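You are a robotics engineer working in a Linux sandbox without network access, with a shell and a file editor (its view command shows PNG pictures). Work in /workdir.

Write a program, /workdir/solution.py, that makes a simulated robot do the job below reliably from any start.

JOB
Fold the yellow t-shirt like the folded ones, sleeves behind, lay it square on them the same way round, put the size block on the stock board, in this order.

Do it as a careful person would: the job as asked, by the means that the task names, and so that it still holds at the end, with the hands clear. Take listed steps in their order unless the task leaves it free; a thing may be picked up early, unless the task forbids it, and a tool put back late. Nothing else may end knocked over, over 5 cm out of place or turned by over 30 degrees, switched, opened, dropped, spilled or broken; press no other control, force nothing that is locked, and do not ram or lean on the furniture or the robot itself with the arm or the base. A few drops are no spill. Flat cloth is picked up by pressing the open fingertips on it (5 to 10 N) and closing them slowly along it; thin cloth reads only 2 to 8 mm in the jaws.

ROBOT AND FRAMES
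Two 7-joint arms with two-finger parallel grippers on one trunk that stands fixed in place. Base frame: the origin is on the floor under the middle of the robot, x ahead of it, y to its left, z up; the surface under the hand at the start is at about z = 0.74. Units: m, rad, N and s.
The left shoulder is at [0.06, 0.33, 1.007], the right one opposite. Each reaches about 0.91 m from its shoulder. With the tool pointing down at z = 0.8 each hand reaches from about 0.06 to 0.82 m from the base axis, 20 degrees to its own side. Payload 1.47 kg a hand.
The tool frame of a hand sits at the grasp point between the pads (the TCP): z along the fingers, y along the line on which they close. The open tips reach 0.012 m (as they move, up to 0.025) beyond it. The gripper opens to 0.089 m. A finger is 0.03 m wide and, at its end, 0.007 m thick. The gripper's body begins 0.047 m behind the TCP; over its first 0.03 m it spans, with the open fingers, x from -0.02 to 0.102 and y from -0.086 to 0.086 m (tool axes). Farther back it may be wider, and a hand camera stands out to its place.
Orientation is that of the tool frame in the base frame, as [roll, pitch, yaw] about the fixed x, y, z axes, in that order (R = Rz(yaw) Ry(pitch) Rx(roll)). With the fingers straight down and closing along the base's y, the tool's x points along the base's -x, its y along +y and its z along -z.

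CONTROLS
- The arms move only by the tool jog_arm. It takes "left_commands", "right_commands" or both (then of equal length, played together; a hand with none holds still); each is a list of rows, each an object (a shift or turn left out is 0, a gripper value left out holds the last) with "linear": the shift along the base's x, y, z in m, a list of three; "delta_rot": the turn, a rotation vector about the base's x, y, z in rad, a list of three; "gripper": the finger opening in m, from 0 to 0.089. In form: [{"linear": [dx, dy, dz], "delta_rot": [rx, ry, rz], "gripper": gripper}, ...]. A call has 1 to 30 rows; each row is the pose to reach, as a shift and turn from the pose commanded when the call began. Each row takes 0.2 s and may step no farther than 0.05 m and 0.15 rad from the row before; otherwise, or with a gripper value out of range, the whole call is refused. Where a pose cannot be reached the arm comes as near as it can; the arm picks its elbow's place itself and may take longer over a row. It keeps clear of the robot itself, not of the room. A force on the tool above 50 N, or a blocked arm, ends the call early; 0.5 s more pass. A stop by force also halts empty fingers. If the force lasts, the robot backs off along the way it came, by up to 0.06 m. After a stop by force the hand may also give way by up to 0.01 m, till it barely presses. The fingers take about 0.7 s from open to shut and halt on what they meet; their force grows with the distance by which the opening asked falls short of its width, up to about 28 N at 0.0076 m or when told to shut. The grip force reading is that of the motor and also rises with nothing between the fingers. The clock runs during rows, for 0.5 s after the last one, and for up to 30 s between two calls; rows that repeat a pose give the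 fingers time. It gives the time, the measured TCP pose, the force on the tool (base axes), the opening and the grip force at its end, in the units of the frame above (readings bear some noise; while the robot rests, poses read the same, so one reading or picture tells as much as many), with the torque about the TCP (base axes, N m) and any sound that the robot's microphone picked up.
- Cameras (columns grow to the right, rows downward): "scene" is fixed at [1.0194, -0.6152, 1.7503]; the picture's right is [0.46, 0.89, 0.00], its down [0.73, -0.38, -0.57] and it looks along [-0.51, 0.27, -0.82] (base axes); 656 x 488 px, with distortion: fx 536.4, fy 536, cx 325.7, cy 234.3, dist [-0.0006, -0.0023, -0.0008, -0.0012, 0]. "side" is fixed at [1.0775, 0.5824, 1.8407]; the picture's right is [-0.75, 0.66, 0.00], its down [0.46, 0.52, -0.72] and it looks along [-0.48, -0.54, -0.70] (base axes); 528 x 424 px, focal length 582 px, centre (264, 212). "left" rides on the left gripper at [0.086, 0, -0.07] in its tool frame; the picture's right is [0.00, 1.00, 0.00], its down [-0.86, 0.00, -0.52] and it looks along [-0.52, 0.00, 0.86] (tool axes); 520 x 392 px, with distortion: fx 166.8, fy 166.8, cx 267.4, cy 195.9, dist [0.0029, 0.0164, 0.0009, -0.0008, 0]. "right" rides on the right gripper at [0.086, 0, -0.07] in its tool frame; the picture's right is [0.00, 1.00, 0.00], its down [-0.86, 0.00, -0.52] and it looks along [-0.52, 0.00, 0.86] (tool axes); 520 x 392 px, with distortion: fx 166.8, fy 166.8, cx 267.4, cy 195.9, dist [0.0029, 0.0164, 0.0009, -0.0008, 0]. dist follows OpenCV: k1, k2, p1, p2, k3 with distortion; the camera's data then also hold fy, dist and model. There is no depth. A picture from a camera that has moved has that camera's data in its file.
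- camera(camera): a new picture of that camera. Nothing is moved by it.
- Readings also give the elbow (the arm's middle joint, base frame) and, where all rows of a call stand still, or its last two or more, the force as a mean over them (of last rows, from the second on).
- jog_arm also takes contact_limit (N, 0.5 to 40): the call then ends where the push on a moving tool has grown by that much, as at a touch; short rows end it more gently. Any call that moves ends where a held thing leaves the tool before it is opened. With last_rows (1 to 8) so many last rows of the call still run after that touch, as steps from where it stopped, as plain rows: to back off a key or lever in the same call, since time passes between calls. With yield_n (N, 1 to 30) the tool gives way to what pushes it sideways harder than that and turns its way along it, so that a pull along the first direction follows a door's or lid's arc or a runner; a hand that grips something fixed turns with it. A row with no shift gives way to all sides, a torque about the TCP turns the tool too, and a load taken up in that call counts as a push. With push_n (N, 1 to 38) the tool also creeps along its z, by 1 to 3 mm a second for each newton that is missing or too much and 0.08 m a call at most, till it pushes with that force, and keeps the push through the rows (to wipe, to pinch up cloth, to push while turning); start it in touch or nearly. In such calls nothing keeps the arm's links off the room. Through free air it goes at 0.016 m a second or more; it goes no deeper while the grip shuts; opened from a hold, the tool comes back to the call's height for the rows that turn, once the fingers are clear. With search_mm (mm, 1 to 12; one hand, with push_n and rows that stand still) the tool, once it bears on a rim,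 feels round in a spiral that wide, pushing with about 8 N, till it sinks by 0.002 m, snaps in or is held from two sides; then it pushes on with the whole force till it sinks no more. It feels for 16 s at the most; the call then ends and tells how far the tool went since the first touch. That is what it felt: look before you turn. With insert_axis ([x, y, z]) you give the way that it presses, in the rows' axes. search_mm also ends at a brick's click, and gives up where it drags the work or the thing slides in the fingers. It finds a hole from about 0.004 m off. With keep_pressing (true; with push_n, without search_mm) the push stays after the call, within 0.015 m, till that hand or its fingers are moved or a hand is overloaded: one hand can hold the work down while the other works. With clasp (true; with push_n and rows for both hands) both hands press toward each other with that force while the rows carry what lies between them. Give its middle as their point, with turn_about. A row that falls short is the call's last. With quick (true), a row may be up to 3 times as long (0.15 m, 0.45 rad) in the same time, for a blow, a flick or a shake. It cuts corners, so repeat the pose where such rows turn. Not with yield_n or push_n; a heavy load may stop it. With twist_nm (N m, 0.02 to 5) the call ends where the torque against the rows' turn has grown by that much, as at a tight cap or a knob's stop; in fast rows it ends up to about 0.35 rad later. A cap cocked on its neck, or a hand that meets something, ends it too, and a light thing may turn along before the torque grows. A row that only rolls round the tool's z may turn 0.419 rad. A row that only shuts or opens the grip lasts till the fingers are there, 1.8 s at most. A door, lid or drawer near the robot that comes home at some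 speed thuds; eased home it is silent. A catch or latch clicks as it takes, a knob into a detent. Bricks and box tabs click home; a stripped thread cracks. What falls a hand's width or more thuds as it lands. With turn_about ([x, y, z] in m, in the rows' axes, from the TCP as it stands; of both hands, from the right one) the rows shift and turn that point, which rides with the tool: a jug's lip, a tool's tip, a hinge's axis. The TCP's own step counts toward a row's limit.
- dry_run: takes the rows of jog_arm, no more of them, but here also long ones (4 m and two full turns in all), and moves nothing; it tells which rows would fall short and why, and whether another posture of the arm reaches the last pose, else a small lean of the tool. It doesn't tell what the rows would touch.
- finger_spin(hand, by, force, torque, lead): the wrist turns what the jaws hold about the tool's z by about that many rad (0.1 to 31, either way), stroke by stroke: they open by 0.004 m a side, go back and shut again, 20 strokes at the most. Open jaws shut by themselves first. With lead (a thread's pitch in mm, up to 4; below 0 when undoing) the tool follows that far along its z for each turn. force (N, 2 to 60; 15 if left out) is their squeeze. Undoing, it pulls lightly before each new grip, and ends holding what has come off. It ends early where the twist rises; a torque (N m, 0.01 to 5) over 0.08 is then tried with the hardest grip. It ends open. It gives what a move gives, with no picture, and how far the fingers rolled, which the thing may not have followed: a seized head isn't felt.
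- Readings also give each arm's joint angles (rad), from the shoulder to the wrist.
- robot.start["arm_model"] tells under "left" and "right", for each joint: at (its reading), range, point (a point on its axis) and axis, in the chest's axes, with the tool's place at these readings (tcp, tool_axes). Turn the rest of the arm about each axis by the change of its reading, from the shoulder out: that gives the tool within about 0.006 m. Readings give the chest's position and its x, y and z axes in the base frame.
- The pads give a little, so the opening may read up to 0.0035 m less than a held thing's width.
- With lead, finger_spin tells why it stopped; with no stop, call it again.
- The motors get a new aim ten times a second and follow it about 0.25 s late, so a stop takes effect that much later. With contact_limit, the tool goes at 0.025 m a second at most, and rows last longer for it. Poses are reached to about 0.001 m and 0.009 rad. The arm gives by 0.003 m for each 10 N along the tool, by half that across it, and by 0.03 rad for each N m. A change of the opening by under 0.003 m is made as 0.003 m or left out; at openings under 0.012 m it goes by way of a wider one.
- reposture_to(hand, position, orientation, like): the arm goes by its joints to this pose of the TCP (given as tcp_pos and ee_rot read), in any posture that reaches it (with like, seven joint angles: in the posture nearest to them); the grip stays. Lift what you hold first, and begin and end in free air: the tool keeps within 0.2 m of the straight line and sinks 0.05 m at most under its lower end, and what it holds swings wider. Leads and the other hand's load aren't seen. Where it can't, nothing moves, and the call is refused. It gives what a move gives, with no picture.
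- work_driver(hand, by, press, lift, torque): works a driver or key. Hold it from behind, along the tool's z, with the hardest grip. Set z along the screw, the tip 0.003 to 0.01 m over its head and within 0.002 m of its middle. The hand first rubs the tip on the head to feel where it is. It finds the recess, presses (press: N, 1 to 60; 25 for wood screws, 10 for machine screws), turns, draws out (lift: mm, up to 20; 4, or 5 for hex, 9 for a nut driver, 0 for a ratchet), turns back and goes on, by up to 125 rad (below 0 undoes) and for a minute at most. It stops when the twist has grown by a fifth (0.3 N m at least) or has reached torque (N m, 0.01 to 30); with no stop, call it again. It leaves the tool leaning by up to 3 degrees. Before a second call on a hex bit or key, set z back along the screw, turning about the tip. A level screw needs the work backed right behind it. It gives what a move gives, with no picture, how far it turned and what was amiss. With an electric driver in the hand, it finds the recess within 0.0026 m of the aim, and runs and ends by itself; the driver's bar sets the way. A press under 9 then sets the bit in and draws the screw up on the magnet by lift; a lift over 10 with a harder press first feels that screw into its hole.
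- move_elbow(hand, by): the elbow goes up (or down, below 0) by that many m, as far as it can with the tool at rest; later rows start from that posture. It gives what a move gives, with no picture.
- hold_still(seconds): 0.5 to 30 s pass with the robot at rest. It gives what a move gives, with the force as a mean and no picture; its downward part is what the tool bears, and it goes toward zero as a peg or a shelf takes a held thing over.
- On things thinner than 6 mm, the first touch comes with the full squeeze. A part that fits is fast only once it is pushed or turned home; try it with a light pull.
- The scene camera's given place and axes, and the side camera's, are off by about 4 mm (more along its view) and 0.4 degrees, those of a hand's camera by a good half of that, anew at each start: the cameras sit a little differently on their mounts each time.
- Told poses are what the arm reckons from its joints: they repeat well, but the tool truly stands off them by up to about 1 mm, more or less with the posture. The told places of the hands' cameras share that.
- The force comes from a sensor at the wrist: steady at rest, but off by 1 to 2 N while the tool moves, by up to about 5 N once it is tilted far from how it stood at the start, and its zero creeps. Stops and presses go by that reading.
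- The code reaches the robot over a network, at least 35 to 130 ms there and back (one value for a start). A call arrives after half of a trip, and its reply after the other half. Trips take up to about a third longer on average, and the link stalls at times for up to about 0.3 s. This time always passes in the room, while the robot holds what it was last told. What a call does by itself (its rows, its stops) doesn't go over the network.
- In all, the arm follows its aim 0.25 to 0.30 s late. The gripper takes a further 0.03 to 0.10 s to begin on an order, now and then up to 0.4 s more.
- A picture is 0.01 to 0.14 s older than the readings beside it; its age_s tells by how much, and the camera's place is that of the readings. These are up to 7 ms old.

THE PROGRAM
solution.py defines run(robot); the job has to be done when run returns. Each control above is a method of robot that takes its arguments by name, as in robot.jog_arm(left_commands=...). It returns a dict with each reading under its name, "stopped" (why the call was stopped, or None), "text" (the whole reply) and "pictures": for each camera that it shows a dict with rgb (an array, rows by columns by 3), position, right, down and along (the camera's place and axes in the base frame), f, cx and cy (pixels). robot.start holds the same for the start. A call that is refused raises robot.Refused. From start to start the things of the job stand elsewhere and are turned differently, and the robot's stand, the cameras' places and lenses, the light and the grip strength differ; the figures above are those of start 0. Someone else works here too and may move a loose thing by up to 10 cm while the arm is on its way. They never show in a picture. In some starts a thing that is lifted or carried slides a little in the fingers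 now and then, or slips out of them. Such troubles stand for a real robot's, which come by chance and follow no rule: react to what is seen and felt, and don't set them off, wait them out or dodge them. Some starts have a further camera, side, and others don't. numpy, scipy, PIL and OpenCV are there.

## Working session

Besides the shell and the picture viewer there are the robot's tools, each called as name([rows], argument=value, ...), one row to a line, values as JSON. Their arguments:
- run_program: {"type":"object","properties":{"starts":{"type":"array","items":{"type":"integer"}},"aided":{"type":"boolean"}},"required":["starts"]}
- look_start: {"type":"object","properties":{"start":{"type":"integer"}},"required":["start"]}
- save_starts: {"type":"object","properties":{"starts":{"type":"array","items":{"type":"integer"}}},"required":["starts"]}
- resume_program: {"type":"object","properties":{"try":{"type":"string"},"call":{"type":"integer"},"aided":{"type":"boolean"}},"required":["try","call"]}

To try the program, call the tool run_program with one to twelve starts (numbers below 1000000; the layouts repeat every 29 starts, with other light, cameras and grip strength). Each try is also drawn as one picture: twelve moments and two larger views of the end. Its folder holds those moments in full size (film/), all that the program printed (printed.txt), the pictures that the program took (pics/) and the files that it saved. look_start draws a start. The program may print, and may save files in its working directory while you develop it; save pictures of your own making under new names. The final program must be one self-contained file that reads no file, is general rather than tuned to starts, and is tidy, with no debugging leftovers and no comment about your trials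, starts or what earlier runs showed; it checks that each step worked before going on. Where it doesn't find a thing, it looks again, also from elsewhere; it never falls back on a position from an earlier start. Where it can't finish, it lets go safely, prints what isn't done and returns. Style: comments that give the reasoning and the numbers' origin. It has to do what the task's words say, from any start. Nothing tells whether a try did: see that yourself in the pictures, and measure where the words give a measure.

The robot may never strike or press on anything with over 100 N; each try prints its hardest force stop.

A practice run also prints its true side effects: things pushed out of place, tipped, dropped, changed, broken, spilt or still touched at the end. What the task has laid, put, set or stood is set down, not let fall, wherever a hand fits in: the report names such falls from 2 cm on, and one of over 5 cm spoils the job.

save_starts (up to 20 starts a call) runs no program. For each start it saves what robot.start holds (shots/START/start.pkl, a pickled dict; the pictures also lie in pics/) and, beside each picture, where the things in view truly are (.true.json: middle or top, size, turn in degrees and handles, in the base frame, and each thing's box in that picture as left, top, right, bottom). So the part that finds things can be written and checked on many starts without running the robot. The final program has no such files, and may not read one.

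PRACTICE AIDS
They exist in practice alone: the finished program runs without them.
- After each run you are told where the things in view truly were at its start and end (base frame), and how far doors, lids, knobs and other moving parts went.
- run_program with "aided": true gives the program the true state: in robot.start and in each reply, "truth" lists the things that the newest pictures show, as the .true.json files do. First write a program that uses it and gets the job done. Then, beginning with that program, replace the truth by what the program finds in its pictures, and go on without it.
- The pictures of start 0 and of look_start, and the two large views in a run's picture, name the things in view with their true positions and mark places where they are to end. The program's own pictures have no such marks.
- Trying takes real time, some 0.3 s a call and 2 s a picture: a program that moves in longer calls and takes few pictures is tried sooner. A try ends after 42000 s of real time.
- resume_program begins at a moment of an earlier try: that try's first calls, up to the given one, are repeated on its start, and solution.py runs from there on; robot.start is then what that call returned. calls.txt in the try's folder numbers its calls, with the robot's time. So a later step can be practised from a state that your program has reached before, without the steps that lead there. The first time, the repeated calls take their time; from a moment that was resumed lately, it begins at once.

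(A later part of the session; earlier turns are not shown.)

```bash
cd /workdir && sed -n 1,420p dev/steps.py
```

```text
# ---------------------------------------------------------------------- handling cloth

# A pinch at the cloth's edge: the inner finger presses on the cloth depth inside the edge, and the
# outer one starts on the table just beyond it. thick is the pressed cloth's; lean tips the hand
# about the closing line.
Grip = namedtuple("Grip", "edge outward depth yaw thick lean", defaults=(0.002, 0.0))


class Fingers:
    """Slides, pinches, drags and folds cloth."""

    def __init__(self, arms):
        self.arms = arms

    def slide(self, now, goal, spots, opening, thick):
        """Presses both hands on spots (u, v) of the cloth and slides it from one frame to another."""
        arms = self.arms
        # At 0.09 m and 27 degrees a second the loose parts keep up with the pressed ones.
        travel = max(apart(goal.at(*spot), now.at(*spot)) for spot in spots.values())
        count = int(max(travel / 0.018, abs(wrap(goal.angle - now.angle)) / 5.5)) + 1
        frames = [now.toward(goal, share) for share in np.linspace(0, 1, count + 1)]
        middle, paths = now.toward(goal, 0.5), {}
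        for hand, spot in spots.items():
            # The hand turns with the cloth, or it would wring it; its lean is the least that reaches.
            for lean in range(36):
                rot = arms.pointing(hand, middle.at(*spot), lean)
                paths[hand] = [(f.at(*spot, thick + tip_drop(rot)), turn(UP, f.angle - middle.angle) @ rot,
                                opening) for f in frames]
                if all(arms.reaches(hand, *pose[:2]) for pose in paths[hand]):
                    break
        arms.fly({h: (p[0][0] + 0.04 * UP, *p[0][1:]) for h, p in paths.items()})
        # A leaning hand reads a force in free air; the push of 4 N comes on top of that.
        push = 4 + max(0, *(arms.reply[h + "_wrist_force"][2] for h in paths))
        arms.move({h: [(p[0][0] + 0.001 * UP, *p[0][1:])] for h, p in paths.items()}, step=0.025)
        # The pads hold on cloth better than cloth does on the table. Four rows build up the push. It
        # goes straight down: pushing along its own axis, a leaning hand rides up as it slides outward.
        arms.play({h: p[:1] * 4 + p[1:] for h, p in paths.items()}, push_n=push, insert_axis=[0, 0, -1])
        STATE("slid %.1f" % push)  #DEV
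        arms.lift(spots, 0.03)

    def pinch_path(self, hand, grip):
        """Poses from open to shut. The inner finger stays put, so the cloth behind it is not pulled."""
        opening = grip.depth + 0.008
        inner = grip.edge - grip.depth * grip.outward
        yaw = grip.yaw + (angle_of(grip.outward) - grip.yaw) % 180 - 90
        rot = self.arms.level_tips(hand, inner + grip.outward * opening / 2, yaw)
        rot = rot @ turn((0, 1, 0), -grip.lean)
        inner = inner + (grip.thick + tip_drop(rot)) * UP
        # The inner finger stands on the cloth. The hand tilts so that the outer one reaches down to
        # the table and scoops up all the layers; the narrower the gap, the more tilt that takes.
        tilt = np.degrees((grip.thick - 0.002) / (opening + 0.007))
        path = []
        for shut in np.linspace(0, 1, int(grip.depth / 0.008) + 3):
            gap = opening * (1 - shut)
            tilted = self.arms.wrist_bent(hand, inner, leaning(-grip.outward, tilt * (1 + 1.5 * shut)) @ rot)
            path.append((inner + tilted @ rot.T @ grip.outward * max(gap, 0.004) / 2, tilted, gap))
        return path

    def hover(self, grips):
        """Takes the open hands 0.06 over their grips, from where their cameras see the edge well."""
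        poses = {h: self.pinch_path(h, grip)[0] for h, grip in grips.items()}
        self.arms.fly({h: (tip + 0.06 * UP, rot, opening) for h, (tip, rot, opening) in poses.items()})

    def empty(self, hands):
        """The hands that hold less than front and back together, which read 0.002 or more."""
        return [h for h in hands if self.arms.width(h) < 0.0012]

    def pinch(self, grips, push=6):
        """Takes hold, pressing with the 5 to 10 N that cloth needs. A hand that misses goes deeper."""
        arms = self.arms
        for _ in range(4):
            paths = {h: self.pinch_path(h, grip) for h, grip in grips.items()}
            arms.move({h: [(p[0][0] + height * UP, *p[0][1:]) for height in (0.02, 0.003)]
                       for h, p in paths.items()}, step=0.03)
            rows = max(map(len, paths.values())) + 2
            arms.play({h: p[:1] * (rows - len(p)) + p for h, p in paths.items()}, push_n=push)
            STATE("pinched")  #DEV
            grips = {h: grips[h]._replace(depth=grips[h].depth + 0.006) for h in self.empty(grips)}
            if not grips:
                return
            self.let_go(grips, np.zeros(3))
        raise GiveUp("the fingers get no hold of the cloth")

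    def drag(self, ends, height):
        """Pulls the held cloth along the table to the ends. Tells whether both hands kept it."""
        arms = self.arms
        ways = {h: [(on_table(arms.tip(h) + share * (end - arms.tip(h))) + height * UP, None, None)
                    for share in (0.2, 1)] for h, end in ends.items()}
        return arms.move(ways, step=0.03) and not self.empty(HANDS)

    def fold_over(self, ends, rise, tilt, lean=0):
        """Carries the held cloth over to the ends, and tells whether it got there.

        The arc rises by that share of a half circle, so the flap stays slack and does not drag
        what lies on the table. On the way the hands tilt back, as the flap turns over in them.
        """
        arms, ways = self.arms, {}
        count = int(max(apart(end, arms.tip(h)) for h, end in ends.items()) / 0.024) + 1
        for hand, end in ends.items():
            start, rot = arms.tip(hand), arms.rot(hand)
            final = leaning(heading(angle_of(start - end)), tilt) @ upright(yaw_of(rot)) @ turn((0, 1, 0), -lean)
            final = arms.within_reach(hand, end, arms.wrist_bent(hand, end, final))
            spin = Rotation.from_matrix(final @ rot.T).as_rotvec()
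            ways[hand] = []
            for t in np.linspace(0, 1, count + 1):
                tip = start + (end - start) * (t + np.sin(np.pi * t / 2) ** 2) / 2
                tip[2] += rise * apart(end, start) / 2 * np.sin(np.pi * t)
                ways[hand].append((tip, Rotation.from_rotvec(t * spin).as_matrix() @ rot, None))
        done = arms.move({h: way[1:] for h, way in ways.items()})
        STATE("folded over")  #DEV
        if not done:
            # A hand has lost the cloth. Near the end the flap falls into place; else it is laid back.
            row = int(np.argmin([np.linalg.norm(pose[0] - arms.tip("left")) for pose in ways["left"]]))
            done = row > 0.88 * count
            arms.move({h: way[row:] if done else way[row::-1] for h, way in ways.items()})
        return done

    def let_go(self, hands, onward, wipe=0.0):
        """Opens the fingers and wipes onward, which lays the pinched-up edge flat; then lifts them."""
        ways = {}
        for hand in hands:
            tip = self.arms.tip(hand)
            ways[hand] = [(tip + along * onward + height * UP, None, 0.02) for along, height in
                          ((0, 0.002), (0, 0.004), (wipe, 0.004), (wipe + 0.01, 0.03), (wipe + 0.01, 0.07))]
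        self.arms.move(ways, step=0.04)


# --------------------------------------------------------------------------- the shirt

class Shirt:
    """Folds the shirt and lays it on the pile."""

    def __init__(self, arms, eyes):
        self.arms, self.eyes, self.fingers = arms, eyes, Fingers(arms)

    # ---- finding and measuring

    def survey(self):
        """Takes the open shirt's outline and the pile's size, and gives the shirt's frame."""
        def sized(view, least, most):
            return next((p for p in view.patches(view.cloth, least) if p.area < most), None)

        # An open shirt covers some 0.16 square metres and a folded one a quarter of that.
        patch = self.eyes.search("the open shirt", OPEN, lambda view: sized(view, 0.09, 0.3))
        if not patch.whole:
            patch = self.eyes.cloth_at(on_table(patch.points.mean(0)), OPEN, whole=True)
        frame, self.length = open_shirt(patch)
        self.outline = frame.local(patch.outline)
        both_sides = np.c_[self.outline[:, 0], abs(self.outline[:, 1])]
        self.sleeve, self.hem = corner(both_sides, (0.15, 1)), corner(both_sides, (-1, 1))
        # The table is free where the shirt lies, so all the work is done in that lane.
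        self.lane = frame.origin[1]
        self.edge = self.eyes.scene(0).near_edge(patch.points[:, 0].min(), self.lane)
        LOG("survey", frame, self.length, self.sleeve, self.hem, self.edge)  #DEV

        self.arms.straighten("right")
        for _ in range(2):
            place = on_table(self.eyes.search("the pile", 0.04, lambda v: sized(v, 0.015, 0.09)).points.mean(0))
            # Pictures have no depth, so a light touch tells how high the pile is.
            self.arms.fly({"right": (place + 0.11 * UP, self.arms.pointing("right", place), 0.03)}, 0.14)
            touched = self.arms.touch_down("right", BUNDLE)
            self.pile_height = self.arms.tip("right")[2] - tip_drop(self.arms.rot("right")) - TABLE
            STATE("touched %.4f" % self.pile_height)  #DEV
            self.arms.lift(["right"], 0.05)
            if touched:
                self.measure_pile(place)
                return frame
        raise GiveUp("the pile is not where it shows")

    def measure_pile(self, place):
        # The outline is that of the top shirt's rounded edge, half its thickness under the top.
        patch = self.eyes.close_up(place, self.pile_height - 0.011, 0.34)
        self.pile = square_up(patch, 0.0, (0.1, 0.75))
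        self.pile_width = np.median(self.pile.widths)
        LOG("pile", self.pile.frame, self.pile.length, self.pile_width)  #DEV

    def find_open(self, guess):
        self.patch = self.eyes.cloth_at(guess.origin, OPEN)
        return match(self.outline, self.patch.edge, guess)

    def find_by_far_half(self, guess, patch):
        """The shirt's frame from its far half alone, while the near one is lifted or folded."""
        self.patch = patch
        return match(self.outline, patch.edge[guess.local(patch.edge)[:, 1] > 0], guess)

    def find_folded(self, guess, height):
        found = square_up(self.eyes.cloth_at(guess.origin, height, whole=True), guess.angle)
        LOG("folded", guess, found.frame, found.length, found.widths)  #DEV
        return found

    def correct_scene(self, shift):
        self.eyes.offset += shift
        self.edge += shift[0]

    # ---- the sides

    def turning_spots(self, now, goal):
        """Where the hands press to turn the open shirt.

        Cloth follows a pull but buckles before a push, so the best spots are the shoulder and the
        hem corner that lead the turn, at 45 and 225 degrees from the collar. The sleeve makes the
        first matter more. They give way where a hand would come within 0.17 of the other arm or
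        over 0.8 from its shoulder.
        """
        lead = 1 if wrap(goal.angle - now.angle) > 0 else -1

        def spots(bearings):
            # 0.155 from the middle, but a finger's width inside the side seams.
            rays = (heading(lead * bearing)[:2] for bearing in bearings)
            return {h: ray / max(1 / 0.155, abs(ray[1]) / (self.hem[1] - 0.035)) for h, ray in zip(HANDS, rays)}

        def cost(bearings):
            amiss = 0
            for frame in (now, goal):
                tips = {h: frame.at(*spot) for h, spot in spots(bearings).items()}
                farthest = max(apart(tips[h], self.arms.shoulder[h]) for h in HANDS)
                amiss += max(0.17 - self.arms.clearance(tips), 0) + max(farthest - 0.8, 0)
            return ((bearings[0] - 225) / 45) ** 2 + ((bearings[1] - 45) / 20) ** 2 + amiss / 0.01

        LOG("stroke", lead, min(product(range(165, 300, 5), range(0, 90, 5)), key=cost), min(map(cost, product(range(165, 300, 5), range(0, 90, 5)))))  #DEV
        return spots(min(product(range(165, 300, 5), range(0, 90, 5)), key=cost))

    def turn_sideways(self, frame):
        """Turns the open shirt until its collar points to the right."""
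        # The near sleeve stays 0.03 inside the table's edge. A little to the right of the lane
        # there is room for the left hand between the hem and the bin.
        goal = Frame((self.edge + self.sleeve[1] + 0.03, self.lane - 0.035), 270)
        for _ in range(5):
            spin = wrap(goal.angle - frame.angle)
            if abs(spin) < 7 and apart(goal.origin, frame.origin) < 0.03:
                return frame
            # Beyond some 50 degrees at a stroke one hand would get in front of the other.
            stage = Frame(goal.origin, frame.angle + spin / (abs(spin) // 53 + 1))
            self.fingers.slide(frame, stage, self.turning_spots(frame, stage), 0.05, OPEN + 0.001)
            frame = self.find_open(stage)
        raise GiveUp("the shirt does not turn on the table")

    def fold_side(self, frame, side, creases):
        """Folds the near side (-1) or the far one (1) over by its hem corner and its sleeve's tip.

        creases tell for each hand how far from the middle the fold is to be. Gives the shirt's
        frame and whether the flap got to its place.
        """
        arms, fingers = self.arms, self.fingers
        # The whole finger is on the hem. Held by its tip, not its cuff, the sleeve stays flat.
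        # An edge narrower than 0.03 is too stiff to curl up between the fingers.
        spots = {"left": np.array([self.hem[0] + HALF_FINGER + 0.002, side * self.hem[1]]),
                 "right": np.array([self.sleeve[0] - 0.006, side * self.sleeve[1]])}
        grips = {h: Grip(frame.at(*spots[h]), side * frame.v, 0.031, 90) for h in HANDS}
        fingers.hover(grips)
        shifts = []
        for hand, grip in grips.items():
            close = TopView(self.eyes.picture(hand), OPEN, grip.edge, 0.09).cloth_at(grip.edge, 0.002)
            before = self.patch.edge[abs(self.patch.edge - grip.edge[:2]).max(1) < 0.09]
            if close and min(len(close.edge), len(before)) > 40:
                seen, expected = (match(self.outline, edge, frame, turning=False) for edge in (close.edge, before))
                shifts.append(seen.origin - expected.origin)
                grips[hand] = grip._replace(edge=seen.at(*spots[hand]))
                LOG("hover", hand, (seen.origin - frame.origin)[:2] * 1000, shifts[-1][:2] * 1000)  #DEV
        shift = np.mean(shifts, 0) if shifts else np.zeros(3)
        if np.linalg.norm(shift) > 0.035:
            return frame, False  # More than a camera can be off: the shirt has been moved.
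        self.correct_scene(shift)
        frame = frame.shifted(shift)

        fingers.pinch(grips)
        held = {h: spots[h] + frame.local(arms.tip(h)) - frame.local(grips[h].edge) for h in HANDS}
        if side < 0:
            # Drawing the shirt near brings its far side within reach. It also pulls out ridges, as
            # the corners go to the places that they have in the flat outline.
            x = max(NEAREST + 0.01 - held["right"][1], self.edge + creases["right"] + 0.02)
            frame = Frame((x, frame.origin[1]), frame.angle)
            kept = fingers.drag({h: frame.at(*held[h]) for h in HANDS}, 0.027)
            patch = kept and self.eyes.scene(OPEN).cloth_at(frame.origin)
            if not patch:
                fingers.let_go(HANDS, side * frame.v)
                return frame, False
            frame = self.find_by_far_half(frame, patch)
        # Each held point goes to its mirror image in the crease, just above the layers there.
        ends = {h: frame.at(u, 2 * side * creases[h] - v, 0.015) for h, (u, v) in held.items()}
        done = fingers.fold_over(ends, rise=0.8, tilt=25)
        fingers.let_go(HANDS, (-side if done else side) * frame.v, wipe=0.02)
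        return frame, done

    def fold_sides(self, frame):
        """Folds the open shirt into a strip as wide as the pile, and gives the strip's frame."""
        # A crease is a roll and takes up cloth, more so at the sleeve, where it holds more layers.
        half = self.pile_width / 2
        creases = half + np.array([-0.002, 0.014])
        for _ in range(3):
            frame, done = self.fold_side(self.turn_sideways(frame), -1, dict(zip(HANDS, creases)))
            patch = self.eyes.cloth_at(frame.origin, OPEN + 0.001)
            frame = self.find_by_far_half(frame, patch)
            near = -sides(frame, patch.points, -0.45 * self.length, 0.35 * self.length)[:, 1]
            LOG("near crease", creases, near)  #DEV
            if done and np.median(near) < half + TOLERANCE:
                break
        else:
            raise GiveUp("the near side does not stay folded")
        # The far crease makes up for half of the near one's error: the width and the collar's
        # place share it. A roll shows about 0.005 farther out to the slanting scene camera, and
        # the shoulders' half, which arches on top of the bundle, needs 0.008 more than the hem's.
        wanted = half + np.array([0.003, 0.011])
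        creases -= 0.5 * np.clip([near[:4].mean(), near[-4:].mean()] - wanted, -0.02, 0.02)
        for _ in range(3):
            frame, done = self.fold_side(frame, 1, dict(zip(HANDS, creases)))
            strip = self.find_folded(frame, STRIP)
            if done and np.median(strip.widths) < self.pile_width + 2 * TOLERANCE:
                return strip.frame
            frame = self.find_by_far_half(frame, strip.patch)
        raise GiveUp("the far side does not stay folded")

    # ---- the fold in half

    def turn_strip(self, frame):
        """Turns the strip until its collar points at the robot, and measures it there."""
        # The collar ends 0.03 inside the table's edge, and 0.1 to the left, where the left hand
        # gets at it too.
        x = self.edge + 0.03 + self.length / 2
        halfway, goal = Frame((x - 0.03, self.lane - 0.03), 225), Frame((x, self.lane + 0.10), 180)
        for _ in range(4):
            stage = halfway if abs(wrap(frame.angle - goal.angle)) > 65 else goal
            # Each hand presses on the flap on its own side, the right one near the collar. A long
            # free end lags and kinks, so the left one goes as near to the hem as its arm reaches.
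            for u in np.linspace(-0.13, -0.05, 9):
                if all(apart(f.at(u, -0.045), self.arms.shoulder["left"]) < 0.83 for f in (frame, stage)):
                    break
            LOG("strip spot", u)  #DEV
            self.fingers.slide(frame, stage, {"left": (u, -0.045), "right": (0.164, 0.06)}, 0.03, STRIP + 0.001)
            strip = self.find_folded(stage, STRIP)
            frame = strip.frame
            if abs(wrap(frame.angle - goal.angle)) < 12 and apart(frame.origin, goal.origin) < 0.05:
                return strip
        raise GiveUp("the strip does not turn on the table")

    @staticmethod
    def shoulder_grips(frame, corners):
        """Grips at the strip's top corners, outside the collar and the sleeves' seams."""
        # The hands' cameras point away from each other and the hands lean apart by 8 degrees;
        # then their bodies are clear of each other down to 0.068 on either side of the middle.
        middle = (corners["right"][1] + corners["left"][1]) / 2
        spread = max(corners["right"][1] - middle - HALF_FINGER - 0.004, 0.068)
        return {h: Grip(frame.at(corners[h][0] + 0.006, middle + side * spread), frame.u, 0.044,
                        180 - 90 * side, STRIP, 8) for h, side in zip(HANDS, (-1, 1))}

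    def fold_half(self, strip):
        """Lays the shoulders on the hem. Tells whether they got there."""
        arms, fingers = self.arms, self.fingers
        frame = square_up(strip.patch, strip.frame.angle, (0.45, 0.9)).frame
        toward = {"left": (0.6, -1), "right": (0.6, 1)}
        rough = {h: corner(frame.local(strip.patch.points), toward[h]) for h in HANDS}
        fingers.hover(self.shoulder_grips(frame, rough))
        corners = dict(rough)
        for hand in HANDS:
            place = frame.at(*rough[hand])
            close = TopView(self.eyes.picture(hand), OPEN + 0.001, place, 0.05).cloth_at(place, 0.0005)
            if close:
                corners[hand] = corner(frame.local(close.points), toward[hand])
        LOG("shoulders", rough, corners)  #DEV
        shift = frame.at(*np.mean([corners[h] - rough[h] for h in HANDS], 0)) - frame.origin
        if np.linalg.norm(shift) > 0.035:
            return False  # More than a camera can be off: the strip has been moved.
        self.correct_scene(shift)

        fingers.pinch(self.shoulder_grips(frame, corners))
        held = {h: frame.local(arms.tip(h)) for h in HANDS}
        # The strip is drawn near, which pulls it straight and brings its hem within reach;
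        # the crease to be stays 0.04 inside the table's edge.
        pull = min(frame.origin[0] - self.edge - 0.04, min(arms.tip(h)[0] for h in HANDS) - NEAREST)
        kept = fingers.drag({h: arms.tip(h) + pull * frame.u for h in HANDS}, 0.045)
        patch = kept and self.eyes.scene(STRIP).cloth_at(frame.origin)
        if not patch:
            fingers.let_go(HANDS, frame.u)
            return False
        u, v = frame.local(patch.points).T
        hem = u[abs(v) < 0.05].min()
        middle = sides(frame, patch.points, hem + 0.01, hem + 0.1)[:, 1:].mean()
        top, centre = np.mean(list(corners.values()), 0)
        LOG("hem", hem, middle, top, centre, held)  #DEV
        # The corners go onto the hem's, 0.002 wider on each side so that the collar lies taut, and
        # 0.003 to the left, as the pull onto the pile draws the top half that much to the right.
        ends = {h: frame.at(hem + top - u, middle + v - centre + np.sign(v) * 0.002 - 0.003, 2 * BUNDLE)
                for h, (u, v) in held.items()}
        done = fingers.fold_over(ends, rise=0.7, tilt=0, lean=8)
        fingers.let_go(HANDS, -frame.u if done else frame.u, wipe=0.028)
        return done

    def fold(self):
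        frame = self.fold_sides(self.survey())
        for _ in range(3):
            strip = self.turn_strip(frame)
            done = self.fold_half(strip)
            found = self.find_folded(strip.frame, BUNDLE)
            frame = found.frame
            if done and found.length < self.pile.length + 2 * TOLERANCE:
                self.bundle = Frame(frame.origin, frame.angle - 180)
                return
        raise GiveUp("the shirt does not stay folded in half")

    # ---- onto the pile

    def carry(self, bundle):
        """Draws the bundle onto the pile by the middle of its right edge. Tells whether it was kept."""
        arms, pile, start = self.arms, self.pile.frame, bundle.frame
        grips = {"right": Grip(start.at(0, -np.median(bundle.widths) / 2), -start.v, 0.034, 180, 0.010)}
        self.fingers.hover(grips)
        self.fingers.pinch(grips, push=8)
        # The held point goes to the same place on the pile, and 0.004 on for the sag behind it.
        u, v = start.local(arms.tip("right")) - (0, 0.004)
        rot = upright(180 + pile.angle)
        rim, low = self.pile_width / 2, self.pile_height + BUNDLE + 0.004

        def over(rise):
            return pile.at(u, v + 0.9 * max(rise - 0.005, 0), low + rise), rot, None

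        # Lifted clear, the bundle would fall open, so its far edge trails on the table. Slid over
        # the pile, it would take the top shirt along, so the hand first rises until half of it
        # hangs, and then comes down at a slant that rolls it out on the pile.
```

```bash
cd /workdir && sed -n 420,625p dev/steps.py; cat dev/devtail.py dev/variants.py
```

```text
        # hangs, and then comes down at a slant that rolls it out on the pile.
        way = [(start.at(u, v, 0.04), None, None), (pile.at(u, rim + 0.12, self.pile_height + 0.008), rot, None),
               (pile.at(u, rim + 0.01, low + 0.05), rot, None), over(0.08)]
        kept = (arms.move({"right": way}, step=0.028)
                and arms.move({"right": [over(0.005), over(0)]}, step=0.02)
                and not self.fingers.empty(["right"]))
        STATE("laid")  #DEV
        # The inner finger stays put while the jaws open: a stroke would shift the top half.
        tip, out = arms.tip("right"), -pile.v
        arms.move({"right": [(tip + along * out + height * UP, None, opening) for along, height, opening in
                             ((0.011, 0.002, 0.025), (0.018, 0.004, 0.04), (0.018, 0.004, 0.04),
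                              (0.018, 0.004, 0.04), (0.027, 0.03, 0.04), (0.027, 0.08, 0.04))]})
        return kept

    def pat_down(self):
        """Pats the shirt on the pile down to its own thickness, going straight down and up."""
        arms, pile = self.arms, self.pile.frame
        # The pinched edge and the fold stand up the most. The fingers stay 0.03 inside the edges.
        u, v = self.pile.length / 2 - 0.03, self.pile_width / 2 - 0.03
        spots = [(0, -v), (u / 2, -v), (-u / 2, -v), (-u, -v), (-u, 0), (-u, v), (0, 0), (0, v)]
        way = [(pile.at(*spot, self.pile_height + height), upright(180 + pile.angle), 0.02)
               for spot in spots for height in (0.05, BUNDLE, BUNDLE, 0.05)]
        arms.fly({"right": way[0]})
        arms.move({"right": way[1:]}, step=0.02)

    def lay_on_pile(self):
        self.arms.stand_aside("left")
        for _ in range(3):
            self.measure_pile(self.pile.frame.origin)
            bundle = square_up(self.eyes.close_up(self.bundle.origin, BUNDLE, 0.3), self.bundle.angle)
            LOG("BUNDLE", bundle.frame, bundle.length, bundle.widths); TRUTH("bundle")  #DEV
            if self.carry(bundle):
                self.pat_down()
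                self.check_stack()
                return
            # It slipped out. It can be taken again if it lies on the table, apart from the pile.
            patch = self.eyes.search("the shirt", BUNDLE, lambda view: next(
                (p for p in view.patches(view.cloth, 0.02)
                 if apart(p.points.mean(0), self.pile.frame.origin) > self.pile_width), None))
            self.bundle = Frame(patch.points.mean(0), self.pile.frame.angle)
        raise GiveUp("the folded shirt does not stay in the fingers")

    def check_stack(self):
        """Compares the stack from above with the pile as it was, and prints what is amiss."""
        pile = self.pile
        top = square_up(self.eyes.close_up(pile.frame.origin, self.pile_height + BUNDLE, 0.36), pile.frame.angle)
        LOG("ON PILE", pile.frame.local(top.frame.origin), top.frame.angle - pile.frame.angle, top.length, top.widths); TRUTH("on pile")  #DEV
        now, before = (pile.frame.local(p.patch.points) for p in (top, pile))
        off = max(abs(now.max(0) - before.max(0)).max(), abs(now.min(0) - before.min(0)).max())
        LOG("off", off, len(top.patch.holes), len(pile.patch.holes), len(top.patch.holes) and apart(top.patch.holes.mean(0), pile.patch.holes.mean(0)))  #DEV
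        if off > 3 * TOLERANCE:
            raise GiveUp("the shirt lies partly beside the pile")
        # A pinch up there would take the shirt below along, so a smaller fault is only reported.
        if off > TOLERANCE:
            print(f"Not done well: an edge of the shirt is {off:.3f} m off the pile's.")
        # Front up and the same way round, its print lies over the print of the shirt below.
        if len(pile.patch.holes) > 500 and (len(top.patch.holes) < 250 or
                                            apart(top.patch.holes.mean(0), pile.patch.holes.mean(0)) > 0.045):
            print("Not done well: the shirt does not lie the same way round as the pile.")


# --------------------------------------------------------------------------- the block

class Block:
    """Puts the size block on the board."""

    def __init__(self, arms, eyes):
        self.arms, self.eyes = arms, eyes

    @staticmethod
    def seen_in(view, edge):
        """The block's place in a view: a red patch on the table, about 0.05 by 0.03. Or None."""
        places = [p.points.mean(0) for p in view.patches(view.red, 0.0007) if p.area < 0.005]
        return next((on_table(place) for place in places if place[0] > edge), None)

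    def free_spot(self, pile):
        """The frame on the board's near end that is farthest from its edges and from the shirts."""
        def roomiest(view):
            room = cv2.distanceTransform(view.wood.astype(np.uint8), cv2.DIST_L2, 5) * view.step
            u, v = np.moveaxis(pile.frame.local(view.xy), 2, 0)
            # Of equal places the one in line with the pile; other wood, as the bin, is farther off.
            score = np.where(np.hypot(u, v) < pile.length, room - 0.1 * abs(v), 0)
            best = np.unravel_index(score.argmax(), score.shape)
            LOG("spot", view.xy[best], room[best])  #DEV
            return view.xy[best] if room[best] > 0.02 else None

        # The pile hides that end from the scene camera, so the hand looks first.
        place = pile.frame.at(-pile.length / 2, 0)
        spot = roomiest(TopView(self.eyes.from_above("right", place, 0.34), 0.005, place, 0.2, 0.002))
        if spot is None:
            spot = self.eyes.search("a free place on the board", 0.005, roomiest)
        return Frame(spot, pile.frame.angle)

    def plan_grip(self, hand, place):
        """From a close picture: the block's middle, the tool's rotation and the width. Or None."""
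        cam = self.eyes.from_above(hand, place, 0.24)
        # The outline includes a little of the block's sides, hence a plane just under its top.
        view = TopView(cam, BLOCK - 0.003, place, 0.15)
        found = view.patches(view.red, 0.0007, gap=9)
        if not found:
            return None
        centre, size, angle = cv2.minAreaRect(found[0].points.astype(np.float32) * 1000)
        centre = on_table(np.array(centre) / 1000)
        rim = TopView(cam, 0.05, centre, 0.12, 0.002)
        walls = np.vstack([p.points for p in rim.patches(rim.wood, 0.001)] + [np.zeros((1, 2))])
        outward, choices = angle_of(self.arms.outward(hand, centre)), []
        for width, closing in zip(np.array(size) / 1000, (angle, angle + 90)):
            facing = outward + (closing - outward) % 180 - 90
            # The open fingers need 0.035 ahead and behind and 0.055 on each side, clear of the bin.
            ahead, beside = Frame(centre, facing).local(walls).T
            room = np.maximum(abs(ahead) - 0.035, abs(beside) - width / 2 - 0.055).min()
            # A lean of 20 degrees or more keeps the hand's body above the bin and the pile.
            for lean in range(20, 42, 2):
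                rot = leaning(heading(facing), lean) @ upright(180 + facing)
                if self.arms.reaches(hand, centre + 0.03 * UP, rot):
                    choices.append((min(room, 0.01) - 0.1 * width, facing, rot, width))
                    break
        LOG("block", centre, size, angle, [c[0] for c in choices])  #DEV
        return (centre, *max(choices, key=lambda c: c[0])[1:]) if choices else None

    def move(self, hand, place, goal):
        """Takes the block and sets it down at a frame. Tells whether the fingers got hold of it."""
        arms = self.arms
        plan = self.plan_grip(hand, place)
        if plan is None:
            return False
        centre, facing, rot, width = plan
        arms.fly({hand: (centre + 0.07 * UP, rot, width + 0.02)})
        # A last look, in case it has been moved meanwhile; the jaws have 0.01 to spare on each side.
        view = TopView(self.eyes.picture(hand), BLOCK / 2, centre, 0.04)
        if not view.red.any() or apart(view.xy[view.red].mean(0), centre) > 0.012:
            return False
        arms.move({hand: [(centre + (BLOCK + 0.013) * UP, rot, None)]})
        # A touch above half of its height is the block's top; a lower one is what it lies on.
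        low = 0.004 + tip_drop(rot)
        if arms.touch_down(hand, low) and arms.tip(hand)[2] > TABLE + low + BLOCK / 2:
            return False
        arms.move({hand: [(arms.tip(hand), None, 0.0)] * 2}, step=1)
        STATE("block gripped")  #DEV
        if abs(arms.width(hand) - width) > 0.009:
            arms.move({hand: [(arms.tip(hand), None, width + 0.02)] * 2}, step=1)
            return False
        # 0.008 under its width is the full grip, and tip() stays true to the opening.
        arms.opening[hand] = arms.width(hand) - 0.008
        # It is lifted no more than the board's edge needs, and goes along the front of the bin and
        # onto the board from the side.
        low = arms.tip(hand)[2] - TABLE
        final = turn(UP, goal.angle - facing) @ rot
        lifted = centre + (low + 0.014) * UP
        kept = arms.move({hand: [(lifted, rot, None), (lifted - 0.04 * arms.outward(hand, centre), rot, None),
                                 (goal.at(0, 0.2, low + 0.016), final, None),
                                 (goal.at(0, 0, low + 0.018), final, None)]})
        if kept:
            arms.touch_down(hand, low - 0.002)
        STATE("block set")  #DEV
        tip = arms.tip(hand)
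        arms.move({hand: [(tip, None, width + 0.016)] * 3 + [(tip + 0.06 * UP - 0.01 * goal.u, None, None)]})
        return True

    def put_on_board(self, pile, edge):
        spot, near_board = self.free_spot(pile), None
        for _ in range(6):
            place, near_board = near_board, None
            if place is None:
                place = self.eyes.search("the size block", BLOCK / 2, lambda view: self.seen_in(view, edge))
            if apart(place, self.arms.shoulder["right"]) > 0.77:
                # Beyond the right hand's reach: the left one first sets it down between the arms.
                self.move("left", place, Frame((place[0] - 0.03, -0.05), 0))
                self.arms.stand_aside("left")
            elif self.move("right", place, spot):
                view = TopView(self.eyes.from_above("right", spot.origin, 0.28), BLOCK, spot.origin, 0.15)
                near_board = self.seen_in(view, edge)
                LOG("block now", near_board)  #DEV
                # The free end is about 0.085 long, so within 0.018 all of the block is on the board.
                if near_board is not None and apart(near_board, spot.origin) < 0.018:
                    return
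        raise GiveUp("the size block does not get to the board")


# ----------------------------------------------------------------------------- the job

def run(robot):
    robot = SETUP(robot)  #DEV
    arms = Arms(robot)
    eyes = Eyes(arms)
    shirt, block = Shirt(arms, eyes), Block(arms, eyes)
    _J.update(arms=arms, eyes=eyes)  #DEV
    steps = [("fold the shirt", shirt.fold),
             ("lay it on the pile", shirt.lay_on_pile),
             ("put the size block on the board", lambda: block.put_on_board(shirt.pile, shirt.edge))]
    for index, (_, step) in enumerate(steps):
        try:
            step()
        except Exception as trouble:  # Whatever went wrong, the hands still have to let go.
            LOG(traceback.format_exc())  #DEV
            print(f"Not done: {', '.join(name for name, _ in steps[index:])} ({trouble}).")
            break
    try:
        arms.retire()
    except (GiveUp, robot.Refused) as trouble:
        print(f"Not done: take the hands clear ({trouble}).")
    FINISH()  #DEV


import os, re, time, traceback
V = {}
_T0 = time.time()
_J = {}
def _fmt(x):
    if isinstance(x, Frame): return "F(%.3f,%.3f,%.1f)" % (*x.origin[:2], x.angle)
    if isinstance(x, dict): return str({k: _fmt(v) for k, v in x.items()})
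    if isinstance(x, (np.ndarray, tuple, list)) and len(x) and not isinstance(x[0], str): return str(np.round(np.array(x, float), 3).tolist()).replace(" ", "")
    if isinstance(x, (float, np.floating)): return "%.3f" % x
    return str(x)
def LOG(*a):
    if "r" not in _J: return
    with open("log.txt", "a") as f: f.write("[%d %.0fs] " % (_J["r"].n, _J["r"].clock) + " ".join(_fmt(x) for x in a) + "\n")
def STATE(tag):
    A = _J["arms"]
    LOG(tag, *["%s %s F%s w%.4f" % (h[0], _fmt(A.tip(h)), np.round(A.reply[h + "_wrist_force"]).astype(int).tolist(), A.width(h)) for h in HANDS])
def TRUTH(tag):
    for t in _J["r"].truth or []:
        if t["name"] == "yellow t-shirt": LOG("TRUTH", tag, str({k: v for k, v in t.items() if k != "name"}))
        elif t["name"].startswith("folded"): LOG("truth", tag, t["centre"], t["yaw"])
class Counted:
    def __init__(s, r): s.r, s.n, s.clock, s.start, s.Refused, s.truth = r, 0, 0, r.start, r.Refused, None
    def __getattr__(s, k):
        def call(**kw):
            out = getattr(s.r, k)(**kw); s.n += 1; s.clock = out.get("clock", s.clock); s.truth = out.get("truth", s.truth); return out
        return call
def JOINTS(A, ends):
    with open("joints.txt", "a") as f: f.write("%d " % _J["r"].n + " ".join("%s %s y%d %s" % (h[0], _fmt(A.tip(h)), yaw_of(A.rot(h)), np.round(A.reply[h + "_joint angles"], 1).tolist()) for h in HANDS) + "\n")
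    if A.reply["stopped"]: LOG("STOP", A.reply["stopped"][:110])
    for hand, end in ends.items():
        if np.linalg.norm(A.tcp(hand) - end) > 0.011 and not A.reply["stopped"]: LOG("ASTRAY", hand, end, A.tcp(hand), [l[:200] for l in A.reply["text"].split("\n") if "reach" in l or "short" in l or "meet" in l].__repr__())
def FINISH():
    _J["eyes"].picture("scene"); TRUTH("end")
    LOG("end real", time.time() - _T0)
def SETUP(robot):
    _J["r"] = robot = Counted(robot)
    m = re.search(r"(\d+)$", os.getcwd()); start = int(m.group(1)) if m else -1
    variants(ORDER.index(start) if start in ORDER else 0)
    LOG(start, start % 29, str(V))
    return robot

ORDER = [84, 43, 39, 44, 61, 64, 50, 70, 46, 45, 57, 34]
def variants(k):
    pass
```

run_program(starts=[84,43,39,44,61,64,50,70,46,45,57,34], aided=true)

```text
start 84: the program ran to its end; ended at 200 s after 110 calls; force stops 0; side effects: none; picture: runs/016_start84/film.png
truly, at the start (base frame, m): yellow t-shirt middle [0.619, -0.355, 0.742], its own corners (two of the hem, then the upper outer ends) [[0.838, -0.172, 0.742], [0.863, -0.504, 0.742], [0.524, -0.616, 0.743], [0.485, -0.112, 0.742]], the middle of its top edge [0.417, -0.371, 0.742], 100% lying open; size block middle [0.509, 0.042, 0.751], turned -86.0 degrees; stock board top [0.58, -0.765, 0.745], turned -90.0 degrees; stock board middle [0.58, -0.765, 0.742], turned -90.0 degrees; folded yellow t-shirt middle [0.616, -0.763, 0.776], turned -89.0 degrees; folded yellow t-shirt middle [0.623, -0.768, 0.755], turned -91.0 degrees; plywood shirt bin middle [0.73, 0.015, 0.765], turned -100.0 degrees
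truly, at the end (base frame, m): yellow t-shirt middle [0.607, -0.761, 0.798], its own corners (two of the hem, then the upper outer ends) [[0.703, -0.712, 0.796], [0.698, -0.79, 0.8], [0.625, -0.802, 0.803], [0.625, -0.772, 0.801]], the middle of its top edge [0.714, -0.76, 0.791], 28% lying open; size block middle [0.462, -0.783, 0.756], turned -89.0 degrees; stock board top [0.58, -0.765, 0.745], turned -90.0 degrees

start 43: the program ran to its end; ended at 182 s after 103 calls; force stops 0; side effects: none; picture: runs/016_start43/film.png
truly, at the start (base frame, m): yellow t-shirt middle [0.632, -0.254, 0.742], its own corners (two of the hem, then the upper outer ends) [[0.431, -0.457, 0.742], [0.375, -0.129, 0.742], [0.702, 0.014, 0.743], [0.788, -0.483, 0.742]], the middle of its top edge [0.831, -0.22, 0.742], 100% lying open; size block middle [0.489, 0.122, 0.751], turned -112.0 degrees; stock board top [0.578, -0.662, 0.745], turned -88.0 degrees; plywood shirt bin middle [0.73, 0.155, 0.765], turned -90.0 degrees; folded yellow t-shirt middle [0.613, -0.659, 0.776], turned -88.0 degrees; stock board middle [0.578, -0.662, 0.742], turned -88.0 degrees; folded yellow t-shirt middle [0.623, -0.662, 0.755], turned -89.0 degrees
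truly, at the end (base frame, m): yellow t-shirt middle [0.606, -0.659, 0.798], its own corners (two of the hem, then the upper outer ends) [[0.701, -0.616, 0.796], [0.705, -0.687, 0.8], [0.644, -0.644, 0.791], [0.64, -0.696, 0.809]], the middle of its top edge [0.714, -0.645, 0.792], 28% lying open; size block middle [0.45, -0.667, 0.756], turned -177.0 degrees; stock board top [0.578, -0.662, 0.745], turned -88.0 degrees

start 39: the program ran to its end; ended at 192 s after 103 calls; force stops 0; side effects: none; picture: runs/016_start39/film.png
truly, at the start (base frame, m): yellow t-shirt middle [0.582, -0.354, 0.742], its own corners (two of the hem, then the upper outer ends) [[0.382, -0.558, 0.742], [0.325, -0.23, 0.742], [0.652, -0.086, 0.743], [0.738, -0.583, 0.742]], the middle of its top edge [0.781, -0.319, 0.742], 100% lying open; size block middle [0.441, 0.012, 0.751], turned -83.0 degrees; stock board top [0.526, -0.807, 0.745], turned -84.0 degrees; plywood shirt bin middle [0.708, 0.049, 0.765], turned -88.0 degrees
truly, at the end (base frame, m): yellow t-shirt middle [0.547, -0.8, 0.798], its own corners (two of the hem, then the upper outer ends) [[0.633, -0.737, 0.796], [0.644, -0.818, 0.802], [0.567, -0.856, 0.796], [0.579, -0.834, 0.807]], the middle of its top edge [0.654, -0.787, 0.789], 27% lying open; size block middle [0.402, -0.828, 0.756], turned -172.0 degrees; stock board top [0.526, -0.807, 0.745], turned -84.0 degrees

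start 44: the program ran to its end; ended at 186 s after 103 calls; force stops 0; side effects: none; picture: runs/016_start44/film.png
truly, at the start (base frame, m): yellow t-shirt middle [0.582, -0.354, 0.742], its own corners (two of the hem, then the upper outer ends) [[0.389, -0.564, 0.742], [0.321, -0.238, 0.742], [0.643, -0.083, 0.743], [0.746, -0.578, 0.742]], the middle of its top edge [0.78, -0.313, 0.742], 100% lying open; size block middle [0.433, 0.05, 0.751], turned -86.0 degrees; stock board top [0.526, -0.784, 0.745], turned -85.0 degrees; plywood shirt bin middle [0.68, 0.055, 0.765], turned -90.0 degrees; folded yellow t-shirt middle [0.562, -0.779, 0.776], turned -85.0 degrees; stock board middle [0.526, -0.784, 0.742], turned -85.0 degrees; folded yellow t-shirt middle [0.572, -0.779, 0.755], turned -86.0 degrees
truly, at the end (base frame, m): yellow t-shirt middle [0.547, -0.78, 0.797], its own corners (two of the hem, then the upper outer ends) [[0.637, -0.733, 0.798], [0.64, -0.805, 0.798], [0.555, -0.844, 0.796], [0.582, -0.812, 0.805]], the middle of its top edge [0.661, -0.775, 0.788], 28% lying open; size block middle [0.402, -0.799, 0.756], turned -174.0 degrees

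start 61: the program ran to its end; ended at 181 s after 103 calls; force stops 0; side effects: none; picture: runs/016_start61/film.png
truly, at the start (base frame, m): yellow t-shirt middle [0.632, -0.255, 0.742], its own corners (two of the hem, then the upper outer ends) [[0.397, -0.418, 0.742], [0.403, -0.085, 0.742], [0.751, -0.005, 0.743], [0.743, -0.509, 0.742]], the middle of its top edge [0.834, -0.258, 0.742], 100% lying open; size block middle [0.517, 0.131, 0.751], turned -114.0 degrees; stock board top [0.58, -0.665, 0.745], turned -90.0 degrees; folded yellow t-shirt middle [0.616, -0.663, 0.776], turned -89.0 degrees; stock board middle [0.58, -0.665, 0.742], turned -90.0 degrees; folded yellow t-shirt middle [0.623, -0.668, 0.755], turned -91.0 degrees; plywood shirt bin middle [0.752, 0.141, 0.765], turned -97.0 degrees
truly, at the end (base frame, m): yellow t-shirt middle [0.607, -0.663, 0.797], its own corners (two of the hem, then the upper outer ends) [[0.692, -0.628, 0.796], [0.701, -0.7, 0.798], [0.64, -0.625, 0.797], [0.639, -0.699, 0.799]], the middle of its top edge [0.716, -0.662, 0.788], 28% lying open; size block middle [0.459, -0.669, 0.756], turned -89.0 degrees; stock board top [0.58, -0.665, 0.745], turned -90.0 degrees

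start 64: the program ran to its end; ended at 199 s after 103 calls; force stops 0; side effects: none; picture: runs/016_start64/film.png
truly, at the start (base frame, m): yellow t-shirt middle [0.682, -0.204, 0.742], its own corners (two of the hem, then the upper outer ends) [[0.465, -0.39, 0.742], [0.437, -0.058, 0.742], [0.775, 0.057, 0.743], [0.818, -0.446, 0.742]], the middle of its top edge [0.884, -0.187, 0.742], 100% lying open; size block middle [0.561, 0.154, 0.751], turned -84.0 degrees; stock board top [0.63, -0.645, 0.745], turned -77.0 degrees; folded yellow t-shirt middle [0.664, -0.635, 0.776], turned -76.0 degrees; stock board middle [0.63, -0.645, 0.742], turned -77.0 degrees; folded yellow t-shirt middle [0.674, -0.632, 0.755], turned -77.0 degrees; plywood shirt bin middle [0.796, 0.195, 0.765], turned -86.0 degrees
truly, at the end (base frame, m): yellow t-shirt middle [0.654, -0.635, 0.797], its own corners (two of the hem, then the upper outer ends) [[0.729, -0.589, 0.797], [0.745, -0.641, 0.795], [0.679, -0.58, 0.797], [0.691, -0.673, 0.801]], the middle of its top edge [0.759, -0.605, 0.788], 28% lying open; size block middle [0.51, -0.684, 0.756], turned -165.0 degrees; stock board top [0.63, -0.645, 0.745], turned -77.0 degrees

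start 50: the program ran to its end; ended at 193 s after 105 calls; force stops 0; side effects: none; picture: runs/016_start50/film.png
truly, at the start (base frame, m): yellow t-shirt middle [0.669, -0.206, 0.742], its own corners (two of the hem, then the upper outer ends) [[0.868, -0.001, 0.742], [0.927, -0.329, 0.742], [0.601, -0.475, 0.743], [0.512, 0.022, 0.742]], the middle of its top edge [0.47, -0.242, 0.742], 100% lying open; size block middle [0.565, 0.21, 0.751], turned -82.0 degrees; stock board top [0.63, -0.615, 0.745], turned -90.0 degrees; folded yellow t-shirt middle [0.666, -0.613, 0.776], turned -89.0 degrees; stock board middle [0.63, -0.615, 0.742], turned -90.0 degrees; folded yellow t-shirt middle [0.673, -0.618, 0.755], turned -91.0 degrees; plywood shirt bin middle [0.731, 0.154, 0.765], turned -89.0 degrees
truly, at the end (base frame, m): yellow t-shirt middle [0.653, -0.612, 0.797], its own corners (two of the hem, then the upper outer ends) [[0.743, -0.569, 0.796], [0.737, -0.641, 0.796], [0.682, -0.651, 0.799], [0.676, -0.638, 0.807]], the middle of its top edge [0.76, -0.611, 0.788], 29% lying open; size block middle [0.505, -0.616, 0.756], turned -89.0 degrees; stock board top [0.63, -0.615, 0.745], turned -90.0 degrees

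start 70: the program ran to its end; ended at 195 s after 105 calls; force stops 0; side effects: none; picture: runs/016_start70/film.png
truly, at the start (base frame, m): yellow t-shirt middle [0.669, -0.256, 0.742], its own corners (two of the hem, then the upper outer ends) [[0.877, -0.061, 0.742], [0.921, -0.391, 0.742], [0.588, -0.521, 0.743], [0.523, -0.02, 0.742]], the middle of its top edge [0.468, -0.282, 0.742], 100% lying open; size block middle [0.526, 0.132, 0.751], turned -96.0 degrees; stock board top [0.63, -0.665, 0.745], turned -90.0 degrees; folded yellow t-shirt middle [0.666, -0.663, 0.776], turned -89.0 degrees; stock board middle [0.63, -0.665, 0.742], turned -90.0 degrees; folded yellow t-shirt middle [0.673, -0.668, 0.755], turned -91.0 degrees; plywood shirt bin middle [0.773, 0.104, 0.765], turned -76.0 degrees
truly, at the end (base frame, m): yellow t-shirt middle [0.657, -0.667, 0.797], its own corners (two of the hem, then the upper outer ends) [[0.746, -0.637, 0.796], [0.748, -0.7, 0.801], [0.701, -0.633, 0.797], [0.687, -0.707, 0.802]], the middle of its top edge [0.766, -0.655, 0.788], 28% lying open; size block middle [0.51, -0.668, 0.756], turned -89.0 degrees

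start 46: the program ran to its end; ended at 189 s after 105 calls; force stops 0; side effects: none; picture: runs/016_start46/film.png
truly, at the start (base frame, m): yellow t-shirt middle [0.619, -0.306, 0.742], its own corners (two of the hem, then the upper outer ends) [[0.823, -0.106, 0.742], [0.874, -0.435, 0.742], [0.545, -0.573, 0.743], [0.467, -0.074, 0.742]], the middle of its top edge [0.419, -0.337, 0.742], 100% lying open; size block middle [0.503, 0.111, 0.751], turned -61.0 degrees; stock board top [0.58, -0.715, 0.745], turned -90.0 degrees; plywood shirt bin middle [0.708, 0.08, 0.765], turned -85.0 degrees; folded yellow t-shirt middle [0.616, -0.713, 0.776], turned -89.0 degrees; stock board middle [0.58, -0.715, 0.742], turned -90.0 degrees; folded yellow t-shirt middle [0.623, -0.718, 0.755], turned -91.0 degrees
truly, at the end (base frame, m): yellow t-shirt middle [0.614, -0.711, 0.798], its own corners (two of the hem, then the upper outer ends) [[0.709, -0.668, 0.797], [0.703, -0.728, 0.802], [0.644, -0.756, 0.795], [0.635, -0.741, 0.811]], the middle of its top edge [0.72, -0.706, 0.79], 28% lying open; size block middle [0.457, -0.713, 0.756], turned -89.0 degrees

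start 45: the program ran to its end; ended at 183 s after 105 calls; force stops 0; side effects: none; picture: runs/016_start45/film.png
truly, at the start (base frame, m): yellow t-shirt middle [0.619, -0.255, 0.742], its own corners (two of the hem, then the upper outer ends) [[0.85, -0.087, 0.742], [0.852, -0.42, 0.742], [0.507, -0.508, 0.743], [0.502, -0.004, 0.742]], the middle of its top edge [0.417, -0.257, 0.742], 100% lying open; size block middle [0.522, 0.151, 0.751], turned -89.0 degrees; stock board top [0.578, -0.71, 0.745], turned -75.0 degrees; folded yellow t-shirt middle [0.612, -0.699, 0.776], turned -74.0 degrees; plywood shirt bin middle [0.786, 0.137, 0.765], turned -98.0 degrees; stock board middle [0.578, -0.71, 0.742], turned -75.0 degrees; folded yellow t-shirt middle [0.621, -0.697, 0.755], turned -76.0 degrees
truly, at the end (base frame, m): yellow t-shirt middle [0.605, -0.704, 0.798], its own corners (two of the hem, then the upper outer ends) [[0.681, -0.654, 0.804], [0.698, -0.715, 0.797], [0.63, -0.658, 0.799], [0.639, -0.732, 0.808]], the middle of its top edge [0.707, -0.671, 0.788], 29% lying open; size block middle [0.462, -0.743, 0.756], turned -164.0 degrees; stock board top [0.578, -0.71, 0.745], turned -75.0 degrees

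start 57: the program ran to its end; ended at 189 s after 105 calls; force stops 0; side effects: none; picture: runs/016_start57/film.png
truly, at the start (base frame, m): yellow t-shirt middle [0.619, -0.256, 0.742], its own corners (two of the hem, then the upper outer ends) [[0.827, -0.06, 0.742], [0.871, -0.39, 0.742], [0.539, -0.521, 0.743], [0.472, -0.021, 0.742]], the middle of its top edge [0.418, -0.283, 0.742], 100% lying open; size block middle [0.479, 0.158, 0.751], turned -99.0 degrees; stock board top [0.578, -0.704, 0.745], turned -79.0 degrees; folded yellow t-shirt middle [0.612, -0.696, 0.776], turned -79.0 degrees; stock board middle [0.578, -0.704, 0.742], turned -79.0 degrees; folded yellow t-shirt middle [0.622, -0.693, 0.755], turned -80.0 degrees
truly, at the end (base frame, m): yellow t-shirt middle [0.6, -0.696, 0.798], its own corners (two of the hem, then the upper outer ends) [[0.682, -0.651, 0.798], [0.698, -0.712, 0.798], [0.623, -0.649, 0.796], [0.642, -0.725, 0.809]], the middle of its top edge [0.706, -0.67, 0.789], 28% lying open; size block middle [0.455, -0.733, 0.756], turned -168.0 degrees; stock board top [0.578, -0.704, 0.745], turned -79.0 degrees

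start 34: the program ran to its end; ended at 193 s after 103 calls; force stops 0; side effects: none; picture: runs/016_start34/film.png
truly, at the start (base frame, m): yellow t-shirt middle [0.682, -0.255, 0.742], its own corners (two of the hem, then the upper outer ends) [[0.444, -0.414, 0.742], [0.456, -0.081, 0.742], [0.805, -0.007, 0.743], [0.788, -0.512, 0.742]], the middle of its top edge [0.884, -0.262, 0.742], 100% lying open; size block middle [0.545, 0.134, 0.751], turned -92.0 degrees; stock board top [0.629, -0.693, 0.745], turned -84.0 degrees; folded yellow t-shirt middle [0.664, -0.687, 0.776], turned -83.0 degrees; stock board middle [0.629, -0.693, 0.742], turned -84.0 degrees; folded yellow t-shirt middle [0.674, -0.686, 0.755], turned -84.0 degrees
truly, at the end (base frame, m): yellow t-shirt middle [0.659, -0.685, 0.797], its own corners (two of the hem, then the upper outer ends) [[0.749, -0.634, 0.797], [0.756, -0.714, 0.799], [0.681, -0.634, 0.796], [0.689, -0.713, 0.799]], the middle of its top edge [0.763, -0.67, 0.792], 28% lying open; size block middle [0.505, -0.699, 0.756], turned -173.0 degrees; stock board top [0.629, -0.693, 0.745], turned -84.0 degrees
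```

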